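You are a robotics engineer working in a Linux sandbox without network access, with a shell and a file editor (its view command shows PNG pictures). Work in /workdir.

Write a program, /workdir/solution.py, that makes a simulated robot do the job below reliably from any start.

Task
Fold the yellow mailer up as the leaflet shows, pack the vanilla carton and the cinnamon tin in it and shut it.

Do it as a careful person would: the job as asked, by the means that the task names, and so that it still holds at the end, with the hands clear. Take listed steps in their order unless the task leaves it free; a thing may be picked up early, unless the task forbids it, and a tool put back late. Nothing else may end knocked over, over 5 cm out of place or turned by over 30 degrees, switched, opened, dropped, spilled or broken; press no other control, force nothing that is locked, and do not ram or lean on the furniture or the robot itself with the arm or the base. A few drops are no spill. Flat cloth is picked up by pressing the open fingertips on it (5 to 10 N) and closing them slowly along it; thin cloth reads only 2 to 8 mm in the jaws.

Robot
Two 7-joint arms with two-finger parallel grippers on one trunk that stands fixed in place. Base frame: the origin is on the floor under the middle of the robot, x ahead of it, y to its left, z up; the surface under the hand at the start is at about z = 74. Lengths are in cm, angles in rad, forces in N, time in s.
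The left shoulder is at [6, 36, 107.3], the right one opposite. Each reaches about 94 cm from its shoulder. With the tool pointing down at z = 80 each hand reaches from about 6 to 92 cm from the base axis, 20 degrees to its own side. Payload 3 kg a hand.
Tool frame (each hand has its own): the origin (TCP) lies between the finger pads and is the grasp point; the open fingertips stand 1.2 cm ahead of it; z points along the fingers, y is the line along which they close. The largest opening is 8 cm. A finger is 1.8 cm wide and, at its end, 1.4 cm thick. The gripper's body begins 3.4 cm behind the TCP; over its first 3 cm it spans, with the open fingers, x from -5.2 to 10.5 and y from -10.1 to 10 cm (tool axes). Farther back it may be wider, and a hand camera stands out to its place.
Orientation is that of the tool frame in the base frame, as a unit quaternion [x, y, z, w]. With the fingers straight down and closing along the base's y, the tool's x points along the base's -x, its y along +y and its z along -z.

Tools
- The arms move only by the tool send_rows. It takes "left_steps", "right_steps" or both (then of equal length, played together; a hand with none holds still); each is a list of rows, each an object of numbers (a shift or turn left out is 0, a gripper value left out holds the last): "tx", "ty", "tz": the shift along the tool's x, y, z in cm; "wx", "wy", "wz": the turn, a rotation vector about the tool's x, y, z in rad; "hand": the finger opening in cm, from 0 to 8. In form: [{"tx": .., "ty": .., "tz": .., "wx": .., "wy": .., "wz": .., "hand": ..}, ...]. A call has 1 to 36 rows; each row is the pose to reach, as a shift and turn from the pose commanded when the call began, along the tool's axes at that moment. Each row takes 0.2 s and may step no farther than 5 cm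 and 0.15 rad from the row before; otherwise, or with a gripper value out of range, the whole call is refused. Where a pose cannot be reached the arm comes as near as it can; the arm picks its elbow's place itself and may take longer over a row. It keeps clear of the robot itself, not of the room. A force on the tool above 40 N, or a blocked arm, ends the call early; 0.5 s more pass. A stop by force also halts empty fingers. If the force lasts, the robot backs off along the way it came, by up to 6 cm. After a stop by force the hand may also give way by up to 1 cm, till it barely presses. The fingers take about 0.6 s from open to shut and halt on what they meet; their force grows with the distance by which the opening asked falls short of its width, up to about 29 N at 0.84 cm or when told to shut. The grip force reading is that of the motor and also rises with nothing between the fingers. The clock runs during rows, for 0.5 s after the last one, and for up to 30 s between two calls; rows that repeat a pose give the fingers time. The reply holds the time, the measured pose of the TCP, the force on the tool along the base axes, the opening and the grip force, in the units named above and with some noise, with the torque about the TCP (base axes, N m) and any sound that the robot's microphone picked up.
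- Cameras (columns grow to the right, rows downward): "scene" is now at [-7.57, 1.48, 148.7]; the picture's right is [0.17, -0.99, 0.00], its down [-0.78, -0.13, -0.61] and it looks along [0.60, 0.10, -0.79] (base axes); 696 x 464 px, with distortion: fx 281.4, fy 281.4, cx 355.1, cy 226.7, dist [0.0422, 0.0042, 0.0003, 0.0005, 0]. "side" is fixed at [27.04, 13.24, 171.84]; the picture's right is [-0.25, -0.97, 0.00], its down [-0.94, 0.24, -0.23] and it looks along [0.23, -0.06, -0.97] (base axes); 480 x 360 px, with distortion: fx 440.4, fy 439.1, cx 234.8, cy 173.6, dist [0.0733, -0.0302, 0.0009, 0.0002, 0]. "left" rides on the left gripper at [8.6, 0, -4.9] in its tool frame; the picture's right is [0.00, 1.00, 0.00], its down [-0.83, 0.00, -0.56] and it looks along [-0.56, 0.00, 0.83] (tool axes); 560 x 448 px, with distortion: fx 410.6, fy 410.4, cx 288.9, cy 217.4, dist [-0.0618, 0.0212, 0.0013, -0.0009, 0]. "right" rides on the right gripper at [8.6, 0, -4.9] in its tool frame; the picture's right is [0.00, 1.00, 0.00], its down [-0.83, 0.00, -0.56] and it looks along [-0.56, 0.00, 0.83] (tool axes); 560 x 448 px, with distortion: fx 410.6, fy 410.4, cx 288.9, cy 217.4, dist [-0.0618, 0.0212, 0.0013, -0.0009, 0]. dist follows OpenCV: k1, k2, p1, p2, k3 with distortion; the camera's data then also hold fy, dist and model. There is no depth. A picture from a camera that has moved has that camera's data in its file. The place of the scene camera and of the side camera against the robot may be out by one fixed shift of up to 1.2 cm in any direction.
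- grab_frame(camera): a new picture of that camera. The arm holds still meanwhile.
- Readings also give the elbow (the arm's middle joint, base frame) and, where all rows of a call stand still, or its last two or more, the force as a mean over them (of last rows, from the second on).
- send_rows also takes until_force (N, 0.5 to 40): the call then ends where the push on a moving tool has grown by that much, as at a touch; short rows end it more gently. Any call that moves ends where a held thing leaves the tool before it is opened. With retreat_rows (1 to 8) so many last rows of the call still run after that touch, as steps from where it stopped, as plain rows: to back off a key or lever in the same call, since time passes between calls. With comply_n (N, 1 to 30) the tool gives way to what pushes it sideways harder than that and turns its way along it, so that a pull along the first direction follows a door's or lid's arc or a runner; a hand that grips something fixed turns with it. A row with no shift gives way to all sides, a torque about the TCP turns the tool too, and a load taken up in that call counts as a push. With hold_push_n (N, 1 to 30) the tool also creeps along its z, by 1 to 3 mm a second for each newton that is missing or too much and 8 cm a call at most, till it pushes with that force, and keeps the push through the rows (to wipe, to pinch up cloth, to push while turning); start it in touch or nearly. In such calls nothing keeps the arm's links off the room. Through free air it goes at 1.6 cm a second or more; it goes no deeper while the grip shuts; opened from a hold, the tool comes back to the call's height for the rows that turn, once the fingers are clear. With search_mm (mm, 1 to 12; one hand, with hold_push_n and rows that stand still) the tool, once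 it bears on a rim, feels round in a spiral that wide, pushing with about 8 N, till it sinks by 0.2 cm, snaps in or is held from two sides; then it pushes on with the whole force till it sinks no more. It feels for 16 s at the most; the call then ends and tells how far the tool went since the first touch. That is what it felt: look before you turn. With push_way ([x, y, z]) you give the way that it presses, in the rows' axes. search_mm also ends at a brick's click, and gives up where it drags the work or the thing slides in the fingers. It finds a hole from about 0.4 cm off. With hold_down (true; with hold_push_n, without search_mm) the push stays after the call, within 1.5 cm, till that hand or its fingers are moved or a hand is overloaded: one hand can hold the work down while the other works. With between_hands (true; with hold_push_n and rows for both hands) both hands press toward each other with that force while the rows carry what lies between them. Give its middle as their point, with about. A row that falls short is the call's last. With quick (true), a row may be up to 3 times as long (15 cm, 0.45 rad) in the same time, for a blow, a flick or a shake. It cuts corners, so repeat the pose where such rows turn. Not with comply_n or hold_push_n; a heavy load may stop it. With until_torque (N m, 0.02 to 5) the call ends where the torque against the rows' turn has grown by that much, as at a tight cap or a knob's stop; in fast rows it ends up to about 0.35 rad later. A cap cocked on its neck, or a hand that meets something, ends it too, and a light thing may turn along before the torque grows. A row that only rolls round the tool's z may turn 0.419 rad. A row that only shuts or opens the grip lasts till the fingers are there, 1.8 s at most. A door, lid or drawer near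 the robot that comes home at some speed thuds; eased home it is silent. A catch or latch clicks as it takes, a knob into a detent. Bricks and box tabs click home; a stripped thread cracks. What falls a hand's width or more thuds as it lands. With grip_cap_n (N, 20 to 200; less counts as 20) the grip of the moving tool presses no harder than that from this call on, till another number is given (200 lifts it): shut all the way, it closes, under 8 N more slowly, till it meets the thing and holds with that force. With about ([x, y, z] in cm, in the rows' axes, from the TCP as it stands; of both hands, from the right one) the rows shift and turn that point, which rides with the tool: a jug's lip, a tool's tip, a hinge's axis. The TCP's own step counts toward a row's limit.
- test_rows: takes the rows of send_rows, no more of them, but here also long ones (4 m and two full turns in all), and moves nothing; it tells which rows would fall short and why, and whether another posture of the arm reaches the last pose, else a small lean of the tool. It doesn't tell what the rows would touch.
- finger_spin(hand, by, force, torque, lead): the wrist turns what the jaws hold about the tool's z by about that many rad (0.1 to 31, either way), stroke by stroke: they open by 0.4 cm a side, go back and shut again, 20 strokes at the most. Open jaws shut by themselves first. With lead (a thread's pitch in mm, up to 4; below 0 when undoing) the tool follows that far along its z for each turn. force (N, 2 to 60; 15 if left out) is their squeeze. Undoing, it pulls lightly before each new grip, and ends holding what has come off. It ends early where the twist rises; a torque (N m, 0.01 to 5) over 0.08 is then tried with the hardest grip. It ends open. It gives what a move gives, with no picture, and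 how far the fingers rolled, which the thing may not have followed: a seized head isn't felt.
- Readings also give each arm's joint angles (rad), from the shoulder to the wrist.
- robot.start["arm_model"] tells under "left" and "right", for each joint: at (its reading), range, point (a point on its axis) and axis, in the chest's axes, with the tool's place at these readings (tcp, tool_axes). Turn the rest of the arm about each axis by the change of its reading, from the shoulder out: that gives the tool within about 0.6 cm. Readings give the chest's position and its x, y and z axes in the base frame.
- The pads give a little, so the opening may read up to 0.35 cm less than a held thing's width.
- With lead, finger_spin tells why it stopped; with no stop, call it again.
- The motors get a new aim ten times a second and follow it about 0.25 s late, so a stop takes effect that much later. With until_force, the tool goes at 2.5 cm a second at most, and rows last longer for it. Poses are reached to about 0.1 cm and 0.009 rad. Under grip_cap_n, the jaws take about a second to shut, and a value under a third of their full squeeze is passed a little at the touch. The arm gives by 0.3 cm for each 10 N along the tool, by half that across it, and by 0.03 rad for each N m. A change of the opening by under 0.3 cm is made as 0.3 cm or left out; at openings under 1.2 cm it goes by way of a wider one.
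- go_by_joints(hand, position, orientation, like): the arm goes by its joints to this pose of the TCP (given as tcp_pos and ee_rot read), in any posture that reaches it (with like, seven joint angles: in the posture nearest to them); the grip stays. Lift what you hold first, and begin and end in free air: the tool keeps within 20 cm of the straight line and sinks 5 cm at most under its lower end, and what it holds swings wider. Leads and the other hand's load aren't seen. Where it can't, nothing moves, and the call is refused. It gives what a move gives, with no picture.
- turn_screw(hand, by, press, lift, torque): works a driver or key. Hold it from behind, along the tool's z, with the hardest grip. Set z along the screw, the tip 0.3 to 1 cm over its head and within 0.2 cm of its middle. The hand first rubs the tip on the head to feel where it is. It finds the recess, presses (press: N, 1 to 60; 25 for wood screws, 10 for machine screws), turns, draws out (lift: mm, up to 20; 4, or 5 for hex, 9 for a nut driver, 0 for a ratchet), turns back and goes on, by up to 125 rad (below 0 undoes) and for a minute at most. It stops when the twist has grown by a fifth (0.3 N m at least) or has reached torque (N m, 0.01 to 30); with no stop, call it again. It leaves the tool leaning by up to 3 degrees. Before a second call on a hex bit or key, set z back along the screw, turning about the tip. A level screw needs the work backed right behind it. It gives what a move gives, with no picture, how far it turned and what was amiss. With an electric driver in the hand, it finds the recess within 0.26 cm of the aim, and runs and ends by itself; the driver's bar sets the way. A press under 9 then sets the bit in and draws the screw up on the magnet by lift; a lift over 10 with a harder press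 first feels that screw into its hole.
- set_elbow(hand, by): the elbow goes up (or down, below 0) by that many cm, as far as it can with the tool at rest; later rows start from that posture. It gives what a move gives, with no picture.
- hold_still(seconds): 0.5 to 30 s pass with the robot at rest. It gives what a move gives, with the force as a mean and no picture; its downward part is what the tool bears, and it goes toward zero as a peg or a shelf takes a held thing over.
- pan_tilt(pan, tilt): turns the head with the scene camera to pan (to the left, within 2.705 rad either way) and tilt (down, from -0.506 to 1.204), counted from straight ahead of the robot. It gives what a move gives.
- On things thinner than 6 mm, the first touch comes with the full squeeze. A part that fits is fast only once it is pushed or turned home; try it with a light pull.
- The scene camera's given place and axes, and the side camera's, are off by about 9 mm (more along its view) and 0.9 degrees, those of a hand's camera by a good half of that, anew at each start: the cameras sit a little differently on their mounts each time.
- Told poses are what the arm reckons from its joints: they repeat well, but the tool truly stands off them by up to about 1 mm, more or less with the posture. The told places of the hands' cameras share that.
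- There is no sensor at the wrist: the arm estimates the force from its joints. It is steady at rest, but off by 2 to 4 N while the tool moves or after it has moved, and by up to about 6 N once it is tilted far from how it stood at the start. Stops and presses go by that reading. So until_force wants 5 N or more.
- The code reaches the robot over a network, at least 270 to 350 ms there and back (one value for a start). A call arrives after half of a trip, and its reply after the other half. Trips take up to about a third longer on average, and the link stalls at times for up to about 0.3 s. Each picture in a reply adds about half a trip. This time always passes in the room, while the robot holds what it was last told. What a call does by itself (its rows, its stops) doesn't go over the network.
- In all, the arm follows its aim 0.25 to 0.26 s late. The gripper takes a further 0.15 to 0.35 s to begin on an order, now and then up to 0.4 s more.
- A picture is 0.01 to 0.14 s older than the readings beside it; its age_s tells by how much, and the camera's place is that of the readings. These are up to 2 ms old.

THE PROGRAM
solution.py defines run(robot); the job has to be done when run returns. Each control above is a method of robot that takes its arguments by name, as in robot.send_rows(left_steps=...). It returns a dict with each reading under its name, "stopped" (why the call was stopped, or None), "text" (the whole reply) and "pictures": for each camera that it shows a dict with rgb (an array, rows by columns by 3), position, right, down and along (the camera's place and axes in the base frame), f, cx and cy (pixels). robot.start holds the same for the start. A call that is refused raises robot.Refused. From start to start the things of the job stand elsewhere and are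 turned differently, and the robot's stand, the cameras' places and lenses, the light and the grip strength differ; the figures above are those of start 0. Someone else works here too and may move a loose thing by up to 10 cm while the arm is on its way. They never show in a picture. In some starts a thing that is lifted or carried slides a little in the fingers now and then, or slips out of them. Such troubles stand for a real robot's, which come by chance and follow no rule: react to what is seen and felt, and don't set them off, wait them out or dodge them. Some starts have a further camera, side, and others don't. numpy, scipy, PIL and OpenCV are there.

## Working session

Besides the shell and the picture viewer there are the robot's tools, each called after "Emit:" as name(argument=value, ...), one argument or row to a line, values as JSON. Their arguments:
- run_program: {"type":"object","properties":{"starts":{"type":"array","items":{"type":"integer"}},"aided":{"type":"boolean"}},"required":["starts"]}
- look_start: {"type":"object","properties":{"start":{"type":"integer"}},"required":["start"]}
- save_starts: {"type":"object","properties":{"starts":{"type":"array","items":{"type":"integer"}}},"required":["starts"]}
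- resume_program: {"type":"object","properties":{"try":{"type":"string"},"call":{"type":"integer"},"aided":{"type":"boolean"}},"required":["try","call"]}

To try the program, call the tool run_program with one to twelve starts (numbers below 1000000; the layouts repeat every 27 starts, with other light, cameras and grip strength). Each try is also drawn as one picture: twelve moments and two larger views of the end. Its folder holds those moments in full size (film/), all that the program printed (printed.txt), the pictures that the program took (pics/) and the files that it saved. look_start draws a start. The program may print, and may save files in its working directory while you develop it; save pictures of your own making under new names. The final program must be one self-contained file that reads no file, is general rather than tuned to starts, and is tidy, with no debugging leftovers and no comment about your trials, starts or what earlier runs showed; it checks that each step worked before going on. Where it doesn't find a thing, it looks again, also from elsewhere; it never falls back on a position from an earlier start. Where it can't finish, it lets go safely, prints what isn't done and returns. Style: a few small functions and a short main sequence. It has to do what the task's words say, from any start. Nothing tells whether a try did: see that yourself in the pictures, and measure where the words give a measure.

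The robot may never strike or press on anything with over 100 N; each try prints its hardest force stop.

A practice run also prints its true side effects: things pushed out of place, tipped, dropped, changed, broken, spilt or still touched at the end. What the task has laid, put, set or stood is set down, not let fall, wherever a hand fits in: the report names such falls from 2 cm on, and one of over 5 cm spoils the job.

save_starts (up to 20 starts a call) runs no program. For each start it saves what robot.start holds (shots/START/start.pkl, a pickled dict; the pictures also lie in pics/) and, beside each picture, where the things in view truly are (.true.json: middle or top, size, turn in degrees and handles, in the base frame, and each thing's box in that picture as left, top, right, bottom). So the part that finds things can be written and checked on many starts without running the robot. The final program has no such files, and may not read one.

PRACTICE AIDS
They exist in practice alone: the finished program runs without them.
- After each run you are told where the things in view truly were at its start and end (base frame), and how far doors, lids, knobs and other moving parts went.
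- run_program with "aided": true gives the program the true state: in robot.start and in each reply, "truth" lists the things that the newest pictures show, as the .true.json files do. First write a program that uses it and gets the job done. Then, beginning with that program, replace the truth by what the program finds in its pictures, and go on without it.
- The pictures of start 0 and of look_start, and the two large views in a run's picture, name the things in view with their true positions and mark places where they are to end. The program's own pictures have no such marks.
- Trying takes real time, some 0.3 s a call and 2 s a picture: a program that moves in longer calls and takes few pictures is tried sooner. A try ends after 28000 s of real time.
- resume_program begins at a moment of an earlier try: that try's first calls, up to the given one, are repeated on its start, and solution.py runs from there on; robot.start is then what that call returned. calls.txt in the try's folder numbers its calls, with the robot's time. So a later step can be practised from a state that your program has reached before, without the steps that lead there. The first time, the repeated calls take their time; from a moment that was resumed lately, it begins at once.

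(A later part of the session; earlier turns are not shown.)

```bash
cd /workdir; cat dev/fold.py
```

```text
HALF_DEPTH, HALF_WIDTH, HEIGHT, MID = 5.4, 8.83, 5.9, 0.14
EAR_X, WING_X, LID_LENGTH = 8.49, 7.69, 10.46
FINGER, GRIP_HEIGHT = 1.4, 0.75
HOLD_X, HOLD_R, HOLD_LEAN = 6.0, 3.3, 20.0


def wall_pose(box, side, angle=90.0, floor=0.0, r=HOLD_R, grip=None, x=HOLD_X, lean=0):
    """Pinch of the front wall, standing at `angle` to the table while the floor is raised about its back crease."""
    out = np.array([0, -cos(angle), sin(angle)])
    crease = np.array([x, HALF_DEPTH - 2 * HALF_DEPTH * cos(floor), MID + 2 * HALF_DEPTH * sin(floor)])
    return box.pose(side, crease + r * out, -cos(lean) * out - (sin(lean), 0, 0), (1, 0, 0), grip)


def pin_pose(box, y, z):
    return box.pose(RIGHT, (10.2, y, z), camera=(0, 1, 0), grip=8)


def pin(arms, box, y):
    """The right hand's open fingertips hold the blank down."""
    arms.move({RIGHT: [pin_pose(box, y, 9), pin_pose(box, y, 0.7)]})
    arms.move({RIGHT: [pin_pose(box, y, -0.1)]}, step=0.12)


def take_front_wall(arms, box):
    """The lower finger lifts the front wall, which overhangs the table, until the jaws can shut on it."""
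    pitch = 60
    along, across = np.array([0, cos(pitch), -sin(pitch)]), np.array([0, sin(pitch), cos(pitch)])

    def lifting(angle, depth, gap, opening):
        rim = np.array([HOLD_X, -HALF_DEPTH - HEIGHT * cos(angle), MID + HEIGHT * sin(angle)])
        return box.pose(LEFT, rim + depth * along + (opening / 2 - gap) * across, along, (1, 0, 0), opening)
    arms.swing(LEFT, wall_pose(box.shifted((0, 0, 20)), LEFT), EDGE_POSTURE)
    arms.move({RIGHT: [rest_pose(RIGHT, (1, 0, 0)), pin_pose(box, -2, 16)], LEFT: [lifting(0, -10, 0.7, 8)]})
    pin(arms, box, -2); DBG('pinned')
    arms.move({LEFT: [lifting(0, 0, 0.7, 8), lifting(0, 2.8, 0.5, 8)]}, step=1.5); DBG('under')
    arms.move({LEFT: [lifting(a, 2.3, np.interp(a, (0, 40), (-0.1, 0.1)), np.interp(a, (0, pitch), (8, 2))) for a in sweep(0, pitch, 4)]}); DBG('near')
    arms.move({LEFT: [lifting(pitch, HEIGHT - HOLD_R, 0.1, 2), wall_pose(box, LEFT, pitch, grip=0)]})
    arms.grip(LEFT, 0); DBG('shut')
    arms.move({RIGHT: [pin_pose(box, -2, 9)]})
    pin(arms, box, 25)
    arms.move({LEFT: [wall_pose(box, LEFT, a) for a in sweep(pitch, 90)]}); DBG('up')


def roll_back_wall(arms, box, place, most=152):
    def way(floors):
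        return [wall_pose(box, LEFT, np.interp(f, (0, 60, 110, 150), (90, 100, 112, 128)), f) for f in floors]
    arms.move({LEFT: way(sweep(0, 100))}); DBG('100')
    arms.move({LEFT: way(sweep(100, most))}); DBG('most')
    arms.move({LEFT: way(sweep(most, 90))}); DBG('90')
    arms.move({RIGHT: [pin_pose(box, 25, 6), box.pose(RIGHT, (33, 22, 20), camera=(1, 1, 0)), rest_pose(RIGHT, (1, -1, 0))]})
    arms.rest(RIGHT)
    arms.move({LEFT: [wall_pose(box.shifted((0, 0, 2)), LEFT, 100, 90), wall_pose(place.shifted((0, 0, 3)), LEFT, 45, 55)]}); DBG('air')
    arms.move({LEFT: [wall_pose(place, LEFT, np.interp(f, (0, 45), (80, 45)), f) for f in sweep(50, 0)] +
                     [wall_pose(place, LEFT, a) for a in sweep(80, 90)]}); DBG('down')


def fold_ear(arms, box, side, back):
    """Sweeps an ear round its crease with a finger from the side, until it lies almost flat on its wall."""
    pitch, way = 19, -1 if back else 1
    opening = 0 if back else 6

    def finger(u, v, z=4.0):
        middle = v + 1.4 if back else v - opening / 2
        return box.pose(side, (EAR_X + u, way * (middle - HALF_DEPTH), z), (-cos(pitch), 0, -sin(pitch)), (0, 0, 1), opening)
    behind, end = (-5.6, -0.6) if back else (-3.0, 1.1)
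    arms.move({side: [finger(9, behind, 9), finger(7, behind), finger(3.2, behind)]}); DBG('ear0')
    arms.move({side: [finger(3.0, -2), finger(1.5, 1.3 if back else 2)]}, step=1); DBG('ear1')
    arms.move({side: [finger(-3.0, 1.3 if back else 2), finger(-3.2, end)]}, step=1); DBG('ear2')
    arms.move({side: [finger(-3.0, 1.5), finger(2, 1.5), finger(7, 1.5)]}, step=1); DBG('ear3')


def side_pose(box, side, y=-8.0, z=14.0, grip=6):
    return box.pose(side, (24, y, z), (-cos(25), 0, -sin(25)), (0, 0, 1), grip)


def hand_over(arms, box, side, hold):
    """The hand of this side takes the front wall, and the other lets go."""
    over = dict(hold, r=9)
    arms.move({side: [wall_pose(box.shifted((10 * side, -3, 8)), side, grip=3, **over),
                      wall_pose(box, side, **over), wall_pose(box, side, **hold)]}, step=2)
    arms.grip(side, 0); DBG('both')
    arms.grip(-side, 3)
    p, r = arms.aim[-side]
    arms.move({-side: [(p + (0, 0, 6), r, None), (p + box.axes @ (-10 * side, -3, 14), r, None)]})
    arms.rest(-side); DBG('handed')


def tip_outer_wall(arms, box, side, hold, most=55):
    """Rolls the box onto this side's outer wall and back, which leaves that wall raised."""
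    crease = np.array([side * HALF_WIDTH, 0, MID])
    way = lambda angles: [wall_pose(box.turned(crease, (0, side, 0), a), -side, **hold) for a in angles]
    arms.move({-side: way(sweep(0, most))}); DBG('tipped')
    arms.move({-side: way(sweep(most, 0))}); DBG('back')


def raise_outer_wall(arms, box, side):
    """Closed fingers go under the tipped side wall and push it up, which leaves it standing at a slant."""
    def finger(r, angle, pitch=35):
        tip = (HALF_WIDTH + r * cos(angle), -1, 0.5 + r * sin(angle))
        return box.pose(side, tip, (-cos(pitch), 0, -sin(pitch)), (0, 0, 1), 0)
    way = [finger(np.interp(a, (5, 40, 65, 85), (11, 9.5, 8, 5)), a, np.interp(a, (65, 85), (35, 20))) for a in sweep(0, 85)]
    arms.move({side: [side_pose(box, side, -1, grip=0), finger(16, 12), finger(14.5, 4)]}, step=2)
    arms.move({side: way}); DBG('raised')
    arms.move({side: [finger(9, 35, 20), finger(16, 25), side_pose(box, side, -1, 16, 0)]}); DBG('slant')


def roll_inner_wall(arms, box, side):
    """One finger keeps the outer wall upright while the other rolls the inner wall over and down to its slots."""
    def clamp(x, z, tilt, opening, y=-0.6):
        middle = (x - opening / 2 * cos(tilt), y, z + opening / 2 * sin(tilt))
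        return box.pose(side, middle, (-sin(tilt), 0, -cos(tilt)), (0, -1, 0), opening)
    arms.move({side: [clamp(28, 14, 50, 0), clamp(24, 6, 50, 0), clamp(19, 5.5, 50, 0)]}); DBG('behind')
    arms.move({side: [clamp(14.5, 5.0, 52, 6), clamp(9.2, 5.0, 52, 6)]}, step=1); DBG('45')
    arms.move({side: [clamp(9.1, 4.8, t, np.interp(t, (20, 52), (4.5, 6))) for t in sweep(52, 20)]}); DBG('90')
    arms.move({side: [clamp(9.1, 2.6, 0, 4.3)]}, step=1); DBG('135')
    arms.move({side: [clamp(9.35, 2.9, -10, 4.3)] + [clamp(9.35, 2.7, -10, w) for w in sweep(4.3, 1.35, 0.3)] +
                     [clamp(9.35, 2.7, -10, 1.35)] * 3}); DBG('170')
    arms.move({side: [clamp(9.2, 2.6, -6, 0.95), clamp(9.1, 2.5, -3, 0.95)] + [clamp(9, 2.4, 0, 0.95)] * 5}); DBG('180')
    arms.move({side: [clamp(9, 1.2, 0, 0.95)] * 2}, step=0.15); DBG('pressed')
    arms.grip(side, 3)
    arms.move({side: [clamp(10, 9, 0, 3), clamp(20, 16, 0, 3)]})
    arms.rest(side); DBG('out')


def fold_ears(arms, box, side, front=True, back=True, angle=90):
    arms.move({side: [side_pose(box, side)]})
    if front:
        fold_ear(arms, box.shifted((0, -4 * cos(angle), 0)), side, False)
    if back:
        fold_ear(arms, box, side, True)
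    arms.move({side: [side_pose(box, side, 0)]})
    arms.rest(side)


def trap_back_wall(arms, box, side, hold, angle=93.3, slack=0.3):
    """This side's hand pushes the back wall upright, and the holder's body comes down on the far back ear."""
    finger = lambda x, y, z=4.7: box.pose(side, (x, y + 5.4, z), (-cos(19), 0, -sin(19)), (0, 0, 1), 8)
    arms.move({side: [side_pose(box, side, 8, grip=8), finger(18, 10, 9), finger(12, 10), finger(7.3, 10)]}); DBG('behind')
    arms.move({side: [finger(7.3, HALF_DEPTH + MID + slack)]}, step=0.7); DBG('pushed')
    arms.move({-side: [wall_pose(box.shifted((0, 0, np.interp(a, (90, angle), (0, -0.4)))), -side, **dict(hold, angle=a))
                       for a in sweep(hold["angle"], angle, 1)]}); DBG('trapped')
    arms.move({side: [finger(7.3, 8), finger(14, 8), finger(20, 8, 10), side_pose(box, side, 0, 16)]}); DBG('left')


def crease_wing(arms, box, side):
    """A finger sweeps the lid's wing round, and the jaws press it flat on the lid."""
    def finger(u, v, opening=7.0):
        return box.pose(side, (WING_X + u, HALF_DEPTH - v + opening / 2, 11.5), (-cos(10), 0, -sin(10)), (0, 0, 1), opening)
    arms.move({side: [side_pose(box, side, 8, 16), finger(8, -3.2), finger(3.6, -3.2)]}); DBG('wing0')
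    arms.move({side: [finger(3.4, -2), finger(1.5, 2), finger(-3.0, 2.2), finger(-3.2, 2.0, 2.3)]}, step=1); DBG('wing2')
    arms.move({side: [finger(-3.2, w - 0.2, w) for w in sweep(2.3, 0.6, 0.3)] + [finger(-3.2, 0.1, 0)] * 4}); DBG('wing3')
    arms.move({side: [finger(-3.2, 2.2, 3.2)] * 3 + [finger(2, 2.2, 3.2), finger(8, 2.2, 3.2)]}, step=1); DBG('wing4')
    arms.rest(side)


def take_hold(arms, box, side, hold):
    near, over = box.shifted((0, -2.8, 0)), dict(hold, r=7)
    arms.move({side: [wall_pose(box.shifted((14 * side, -8, 10)), side, grip=8, **over), wall_pose(box.shifted((0, -7, 1)), side, **over),
                      wall_pose(near, side, **over), wall_pose(near, side, **hold)]}, step=2)
    arms.move({side: [wall_pose(box, side, grip=3, **hold)]}, step=1)
    arms.grip(side, 0)


def let_go(arms, box, side):
    arms.grip(side, 2); DBG('open')
    p, r = arms.aim[side]
    arms.move({side: [(p + box.axes @ (0, -2.8, 0), r, 8)] * 3 + [(p + box.axes @ (0, -2.8, 0) - 4 * r[:, 2], r, 8)] * 2}, step=0.7); DBG('up')
    p, r = arms.aim[side]
    arms.move({side: [(p + box.axes @ way, r, None) for way in ((0, -4, 1), (14 * side, -5, 10))]})
    arms.rest(side)


def lid_point(lid, tuck=0.0, along=0.0, out=MID):
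    """A point beyond the tuck's crease, with the lid leaning forward and the tuck folded by these angles."""
    way = lambda angle: np.array([0, -sin(angle), cos(angle)])
    return np.array([0, HALF_DEPTH, MID + HEIGHT]) + LID_LENGTH * way(lid) + along * way(lid + tuck) + out * way(lid + tuck - 90)


def astride(box, side, front, tilt, opening, x=0.0):
    """Jaws across the lid, given by the inner edge of the front fingertip."""
    middle = np.array(front) + (x, opening / 2 * cos(tilt), opening / 2 * sin(tilt))
    return box.pose(side, middle, (0, sin(tilt), -cos(tilt)), (1, 0, 0), opening)


def on_tuck(box, side, lid, tuck, r, tilt, opening, x=0.0):
    """The front fingertip lies against the outside of the tuck flap, r from its crease."""
    middle = lid_point(lid, tuck, r, MID + FINGER / 2 * abs(cos(lid + tuck - tilt)))
    return astride(box, side, middle + FINGER / 2 * np.array([0, cos(tilt), sin(tilt)]), tilt, opening, x)


def crease_tuck(arms, box, side):
    """A finger sweeps the tuck flap forward while the lid leans on the other hand."""
    finger = lambda lid, tuck, r: on_tuck(box, side, lid, tuck, r, -25, 6, 3)
    over = astride(box, side, (0, 8, 28), -10, 4, 16)
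    arms.move({side: [over, finger(-8, 0, 9), finger(-8, 0, 2.6)]}); DBG('tuck0')
    arms.move({side: [finger(a, 0, 2.6) for a in sweep(-8, 10, 3)] + [finger(10, t, 2.6 + t / 120) for t in sweep(0, 45, 7)]}); DBG('tuck1')
    arms.move({side: [finger(10, t, 2.6 + t / 120) for t in sweep(45, 95, 7)]}); DBG('tuck2')
    arms.move({side: [finger(t / 9, t, 3.3) for t in sweep(95, 20, 12)] + [finger(0, 0, 9), over]}); DBG('tuck3')
    arms.rest(side)


def press_pose(box, side, lift):
    """Both fingertips on top of a side wall, clear of the lid's way."""
    return box.pose(side, (8.1, -1, 7.12 + lift), (-cos(10), 0, -sin(10)), (0, 0, 1), 6)


def press(arms, box, side):
    arms.move({side: [side_pose(box, side, 0), press_pose(box.shifted((3 * side, 0, 0)), side, 1.5), press_pose(box, side, 0.4)]})
    arms.move({side: [press_pose(box, side, -0.7)]}, step=0.1); DBG('press')


def insert_tuck(arms, box, side, folded=114.0):
    """One finger holds the tuck folded while the other brings the lid down, until the tuck is behind the front wall."""
    def finger(tuck, r=3.7):
        return on_tuck(box, side, np.interp(tuck, (40, folded), (0, 15)), tuck, r, -20, 4.2)

    def clamp(lid):
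        front, back = lid_point(lid, folded, 3.5), lid_point(lid, 0, -np.interp(lid, (15, 55), (3.7, 5.0)))
        _, y, z = back - front
        return astride(box, side, front, np.degrees(np.arctan2(z, y)), np.hypot(y, z))
    arms.move({side: [astride(box, side, (0, 6, 28), -10, 4.5, 16), finger(10, 9), finger(20)]}); DBG('shut0')
    arms.move({side: [finger(t) for t in sweep(20, folded, 6)]}); DBG('shut1')
    arms.move({side: [clamp(a) for a in sweep(15, 40, 3)]}); DBG('shut2')
    arms.move({side: [clamp(a) for a in sweep(40, 56, 3)]}); DBG('shut3')
    arms.move({side: [clamp(a) for a in sweep(56, 67, 2)]}); DBG('shut4')
    arms.move({side: [lid_push(box, side, 67, w) for w in sweep(5.2, 7.5, 0.3)]}); DBG('shut5')


def lid_push(box, side, lid, opening=7.5):
    back = lid_point(lid, 0, -5.0)
    return astride(box, side, back - opening * np.array([0, cos(16), sin(16)]), 16, opening)


def shut_lid(arms, box, side):
    press(arms, box, -side)
    insert_tuck(arms, box, side)
    arms.move({-side: [press_pose(box, -side, 1), side_pose(box, -side, 0)]}, step=1.5); DBG('off')
    arms.move({side: [lid_push(box, side, a) for a in sweep(67, 91, 2)]}); DBG('shut6')
    arms.shift(side, (0, 0, 8)); DBG('shut7')
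```

```bash
cd /workdir; cat dev/kd.py dev/k4.py dev/dbg.py dev/mk.sh dev/vt.py dev/loc.py; cat solution.py | tail -40
```

```text
"""Kinematic dry run with mocked vision: IK margins and clearances to the room."""
import sys,io,contextlib,json,glob; sys.path.insert(0,'/workdir/dev')
import sim,kin,numpy as np
for f in ('base','see','fold','prep'): exec(open(f'/workdir/dev/{f}.py').read())
PTS=[]
for n,V in sim.HAND.items():
    V=np.array(V,float); PTS+=[a+(b-a)*t for i,a in enumerate(V) for b in V[:i] for t in (0,.25,.5,.75,1)] if n!='wrist' else [(4.5*np.cos(a),4.5*np.sin(a),z) for a in np.arange(8)*np.pi/4 for z in range(-12,-30,-3)]
PTS=np.unique(np.round(np.array(PTS+[(0,0,1.2)],float)),axis=0)
def room(front,L):
    d=np.array([front+19,L-86.2,74])
    B={'drum':((0,0),5.6,5.6,11),'grater':((10,.5),6.7,8,10.1),'dish':((-10.5,.5),8.5,8.5,4.3),'column':((-9,-11.5),3,3,7.5),'gbase':((6,-18.5),12,22,4),'leaf2':((30,-18.5),8,40,27),'tray':((4.2,105.5),12,9,2),'leaflet':((26,45),6,70,10),'leaflet ':((30,45),6,70,27)}
    return {k:(d+[c[0]-a/2,c[1]-b/2,0],d+[c[0]+a/2,c[1]+b/2,h]) for k,(c,a,b,h) in B.items()}
class K(sim.Sim):
    def __init__(s,front,L):
        s.physics=False; s.room=room(front,L); s.near={}; super().__init__()
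    def reach(s,h,p,R,like=None):
        super().reach(h,p,R,like); P=PTS@R.T+p
        for k,(lo,hi) in s.room.items():
            d=np.maximum(lo-P,P-hi); d=(np.linalg.norm(d.clip(0),axis=1)+d.max(1).clip(None,0)).min()
            if d<1.5: s.near[k]=min(s.near.get(k,9),round(float(d),1))
        o='left' if h=='right' else 'right'; q,Q=s.aim(o); d=np.linalg.norm(P[::3,None]-(PTS[::3]@Q.T+q)[None],axis=2).min()
        if d<2.5: s.near['hands']=min(s.near.get('hands',9),round(float(d),1))
    def rep(s,lim=0.12):
        o={k:v for k,v in s.margin.items() if 'UN' in k or v[0]<lim}; o.update(s.near); s.margin={}; s.near={}; return o
def truth(s):
    T={}
    for f in glob.glob(f'/workdir/shots/{s}/pics/*.true.json'):
        j=json.load(open(f)); j=j if isinstance(j,list) else j['things']
        for t in j: T[t['name']]=t
    return T
def DBG(*a,**k): pass
exec(open('/workdir/dev/kd.py').read()); import pickle
TB=pickle.load(open('/workdir/dev/tables.pkl','rb'))
class E:
    def __init__(s): s.seen={}; s.errors={}
    def look(s,*a): return None
for st in map(int,sys.argv[1:]):
    T=truth(st); table=np.array(TB[st]); S=K(*table); arms=Arms(S); eyes=E(); m=T['yellow mailer']; W={'b':Frame.flat(*m['centre'][:2],74,m['yaw'])}; log=[]
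    P={it:Frame.flat(*T[it.name]['centre'][:2],74,T[it.name]['yaw']-90) for it in (TIN,CARTON)}
    def find_item(arms,eyes,table,item,k=None):
        o=eyes.seen.setdefault(item,P[item].origin); look_from(arms,eyes,item.side,o,0,25); return Frame(o,P[item].axes)
    where_is=lambda a,e,t,i:e.seen.setdefault(i,P[i].origin); find_blank=lambda e:W['b']; refine=lambda v,f,m:(f,1); holds=lambda a,i:True
    if 'O' not in dir(): O=dict(stow=stow,slide=slide_blank,pick=pick)
    def pick(a,i,f,l=0): O['pick'](a,i,f,l); log.append('(%d,%d,%.0f)'%(wrap(f.yaw-P[i].yaw),l,clearance(table,item_pose(f,lean=l)))); return True
    def stow(a,e,t,i,p): O['stow'](a,e,t,i,p); log.append('%s%s%s'%(i.name[0],(e.seen[i][:2]-stowing_place(t,i)).round().astype(int),S.rep() or ''))
    def slide_blank(a,e,t,p): O['slide'](a,e,t,p); c,q=choose_corners(t,p); W['b']=q[-1]; log.append('S%d/%d%s'%(len(q),len(p),S.rep() or ''))
    with contextlib.redirect_stdout(io.StringIO()):
        arms.rest(LEFT,RIGHT); S.rep()
        try: bring_to_edge(arms,eyes,table)
        except GiveUp as e: log.append(str(e))
    print(st,table,m['yaw'],*log,flush=True)
import pickle
ARMS=None; QUIET=(); LAST={}
def DBG(tag,cam='side'):
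    if tag in QUIET: return
    r=ARMS.robot.grab_frame(camera=cam); T=r['truth']; T=T if isinstance(T,list) else T['things']; q=ARMS.reply
    m=[t for t in T if t['name']=='yellow mailer']; a={''.join(w[0] for w in t['name'].split()[2:]):round(t['now']) for t in T if 'now' in t and 'mailer' in t['name']}
    ch=' '.join(f'{k}={v}' for k,v in sorted(a.items()) if abs(v-LAST.get(k,0))>1); LAST.update({k:v for k,v in a.items() if abs(v-LAST.get(k,0))>1})
    f=lambda h:'%s %s'%(np.round(q[h+'_contact_force']).astype(int).tolist(),q[h+'_gripper_width'])
    print(tag,*([m[0]['centre'],m[0]['yaw'],m[0]['tilt']] if m else []),ch,'L',f('left'),'R',f('right'))
def SHOT(name,cam):
    r=ARMS.robot.grab_frame(camera=cam); p=r['pictures'][cam]; p['truth']=r.get('truth'); pickle.dump(p,open(name+'.pkl','wb'))
def TRUTH(name,cam='scene'):
    T=ARMS.robot.grab_frame(camera=cam)['truth']; T=T if isinstance(T,list) else T['things']
    return [t for t in T if t['name']==name][0]
def PARK(side,name,to):
    t=TRUTH(name,'side'); print(t['centre'],t['yaw']); yaw=(t['yaw']+90)%180-90
    g=lambda x,y,z,yaw,grip=None:Frame.flat(x,y,74,yaw).pose(RIGHT,(0,0,z),camera=(1,0,0),grip=grip)
    x,y=t['centre'][:2]; ARMS.move({side:[g(x,y,12,yaw,7),g(x,y,0.4,yaw)]}); print(ARMS.grip(side,0,grip_cap_n=20))
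    ARMS.move({side:[g(x,y,6,yaw),g(*to,6,0),g(*to,0.4,0)]}); ARMS.grip(side,7,grip_cap_n=200); ARMS.move({side:[g(*to,15,0)]})
def ANG(tag,*keys):
    a={}
    for cam in ('side','scene'):
        T=ARMS.robot.grab_frame(camera=cam)['truth']; T=T if isinstance(T,list) else T['things']
        a.update({''.join(w[0] for w in t['name'].split()[2:]):t['now'] for t in T if 'now' in t and 'mailer' in t['name']})
        if all(k in a for k in keys): break
    print(tag,*[f'{k}={a.get(k)}' for k in keys],np.round(ARMS.read(LEFT,'contact_force')),np.round(ARMS.read(RIGHT,'contact_force')))
cd /workdir; cat dev/base.py dev/see.py dev/fold.py dev/dbg.py - > solution.py
import sys,pickle,json,glob,time; sys.path.insert(0,'/workdir/dev')
for f in ('base','see'): exec(open(f'/workdir/dev/{f}.py').read())
def truth(s):
    T={}
    for f in glob.glob(f'/workdir/shots/{s}/pics/*.true.json'):
        j=json.load(open(f)); j=j if isinstance(j,list) else j['things']
        for t in j: T[t['name']]=t
    return T
def start(s): return pickle.load(open(f'/workdir/shots/{s}/start.pkl','rb'))
wrap=lambda a,p=360:(a+p/2)%p-p/2
LOOKS=(28,31,33,35,38,40,43,46,49,51,53,27)
def looks(s,keys=('left-20','left50','left120','right-20','right50','right120')):
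    D=pickle.load(open(f'/workdir/runs/047_start{s}/looks.pkl','rb')); E={c:np.zeros(6) for c in ('scene','left','right')}
    V={k:View(p,E[re.match('scene|left|right',k)[0]]) for k,p in D.items() if k!='truth'}
    f,q=calibrate([V[k] for k in ('scene',)+keys],list(E.values())); return D,V,E,f,q
import sys; sys.path.insert(0,'/workdir/dev')
from sim import *
for f in ('base','fold'): exec(open(f'/workdir/dev/{f}.py').read())
S=None; arms=None; SNAP=True
def DBG(tag):
    T=S.truth(); m=T[0]; r=S.reply()
    print(tag,m['centre'],m['yaw'],m['tilt'],{''.join(w[0] for w in t['name'].split()[2:]):round(t['now']) for t in T if abs(t.get('now',0))>2},'L',r['left_contact_force'],r['left_gripper_width'],'R',r['right_contact_force'],r['right_gripper_width'],*S.locked); S.report()
    if SNAP: S.snap(tag)
def begin(load=None,**kw):
    global S,arms
    S=Sim(**kw)
    if load: S.load(f'/workdir/dev/{load}.st')
    arms=Arms(S)
    for s in NAME: arms.aim[s]=S.aim(NAME[s])
    return S,arms
    if tag in QUIET: return
    r=ARMS.robot.grab_frame(camera=cam); T=r['truth']; T=T if isinstance(T,list) else T['things']; q=ARMS.reply
    m=[t for t in T if t['name']=='yellow mailer']; a={''.join(w[0] for w in t['name'].split()[2:]):round(t['now']) for t in T if 'now' in t and 'mailer' in t['name']}
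    ch=' '.join(f'{k}={v}' for k,v in sorted(a.items()) if abs(v-LAST.get(k,0))>1); LAST.update({k:v for k,v in a.items() if abs(v-LAST.get(k,0))>1})
    f=lambda h:'%s %s'%(np.round(q[h+'_contact_force']).astype(int).tolist(),q[h+'_gripper_width'])
    print(tag,*([m[0]['centre'],m[0]['yaw'],m[0]['tilt']] if m else []),ch,'L',f('left'),'R',f('right'))
def SHOT(name,cam):
    r=ARMS.robot.grab_frame(camera=cam); p=r['pictures'][cam]; p['truth']=r.get('truth'); pickle.dump(p,open(name+'.pkl','wb'))
def TRUTH(name,cam='scene'):
    T=ARMS.robot.grab_frame(camera=cam)['truth']; T=T if isinstance(T,list) else T['things']
    return [t for t in T if t['name']==name][0]
def PARK(side,name,to):
    t=TRUTH(name,'side'); print(t['centre'],t['yaw']); yaw=(t['yaw']+90)%180-90
    g=lambda x,y,z,yaw,grip=None:Frame.flat(x,y,74,yaw).pose(RIGHT,(0,0,z),camera=(1,0,0),grip=grip)
    x,y=t['centre'][:2]; ARMS.move({side:[g(x,y,12,yaw,7),g(x,y,0.4,yaw)]}); print(ARMS.grip(side,0,grip_cap_n=20))
    ARMS.move({side:[g(x,y,6,yaw),g(*to,6,0),g(*to,0.4,0)]}); ARMS.grip(side,7,grip_cap_n=200); ARMS.move({side:[g(*to,15,0)]})
def ANG(tag,*keys):
    a={}
    for cam in ('side','scene'):
        T=ARMS.robot.grab_frame(camera=cam)['truth']; T=T if isinstance(T,list) else T['things']
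        a.update({''.join(w[0] for w in t['name'].split()[2:]):t['now'] for t in T if 'now' in t and 'mailer' in t['name']})
        if all(k in a for k in keys): break
    print(tag,*[f'{k}={a.get(k)}' for k in keys],np.round(ARMS.read(LEFT,'contact_force')),np.round(ARMS.read(RIGHT,'contact_force')))
def look_pose(side, target, azimuth, distance):
    return Frame.flat(*target, -90).pose(side, (0,0,0))[0]*0+Frame.flat(*target,-90).pose(side, ((0.56*distance-8.6)*sin(azimuth), -(0.56*distance-8.6)*cos(azimuth), 0.83*distance-6.1), camera=(sin(azimuth), -cos(azimuth), 0), grip=8)[0], *Frame.flat(*target,-90).pose(side,(0,0,0),camera=(sin(azimuth), -cos(azimuth), 0), grip=8)[1:]
def run(robot):
    arms=Arms(robot); D={}
    def shot(tag,cam):
        r=robot.grab_frame(camera=cam); D[tag]=r['pictures'][cam]; T=r['truth']; T=T if isinstance(T,list) else T['things']
        D.setdefault('truth',{}).update({t['name']:t for t in T}); D[tag]['truth']={t['name']:t for t in T}
    arms.rest(LEFT,RIGHT); shot('scene','scene')
    q,f=search_blank(View(D['scene'],np.zeros(6))); mid=f.out((0,4.2,0))
    for side in NAME:
        for az in (-20,50,120):
            arms.move({side:[look_pose(side,mid,az,45)]},4.5); shot(f'{NAME[side]}{az}',NAME[side])
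        n={LEFT:'vanilla carton',RIGHT:'cinnamon tin'}[side]; c=np.array(D['truth'][n]['centre']); c[2]=74
        for az in (80,0):
            arms.move({side:[look_pose(side,c+(1,-1,0),az,24)]},4.5); shot(f'{NAME[side]}item{az}',NAME[side])
        arms.rest(side)
    pickle.dump(D,open('looks.pkl','wb'))
```

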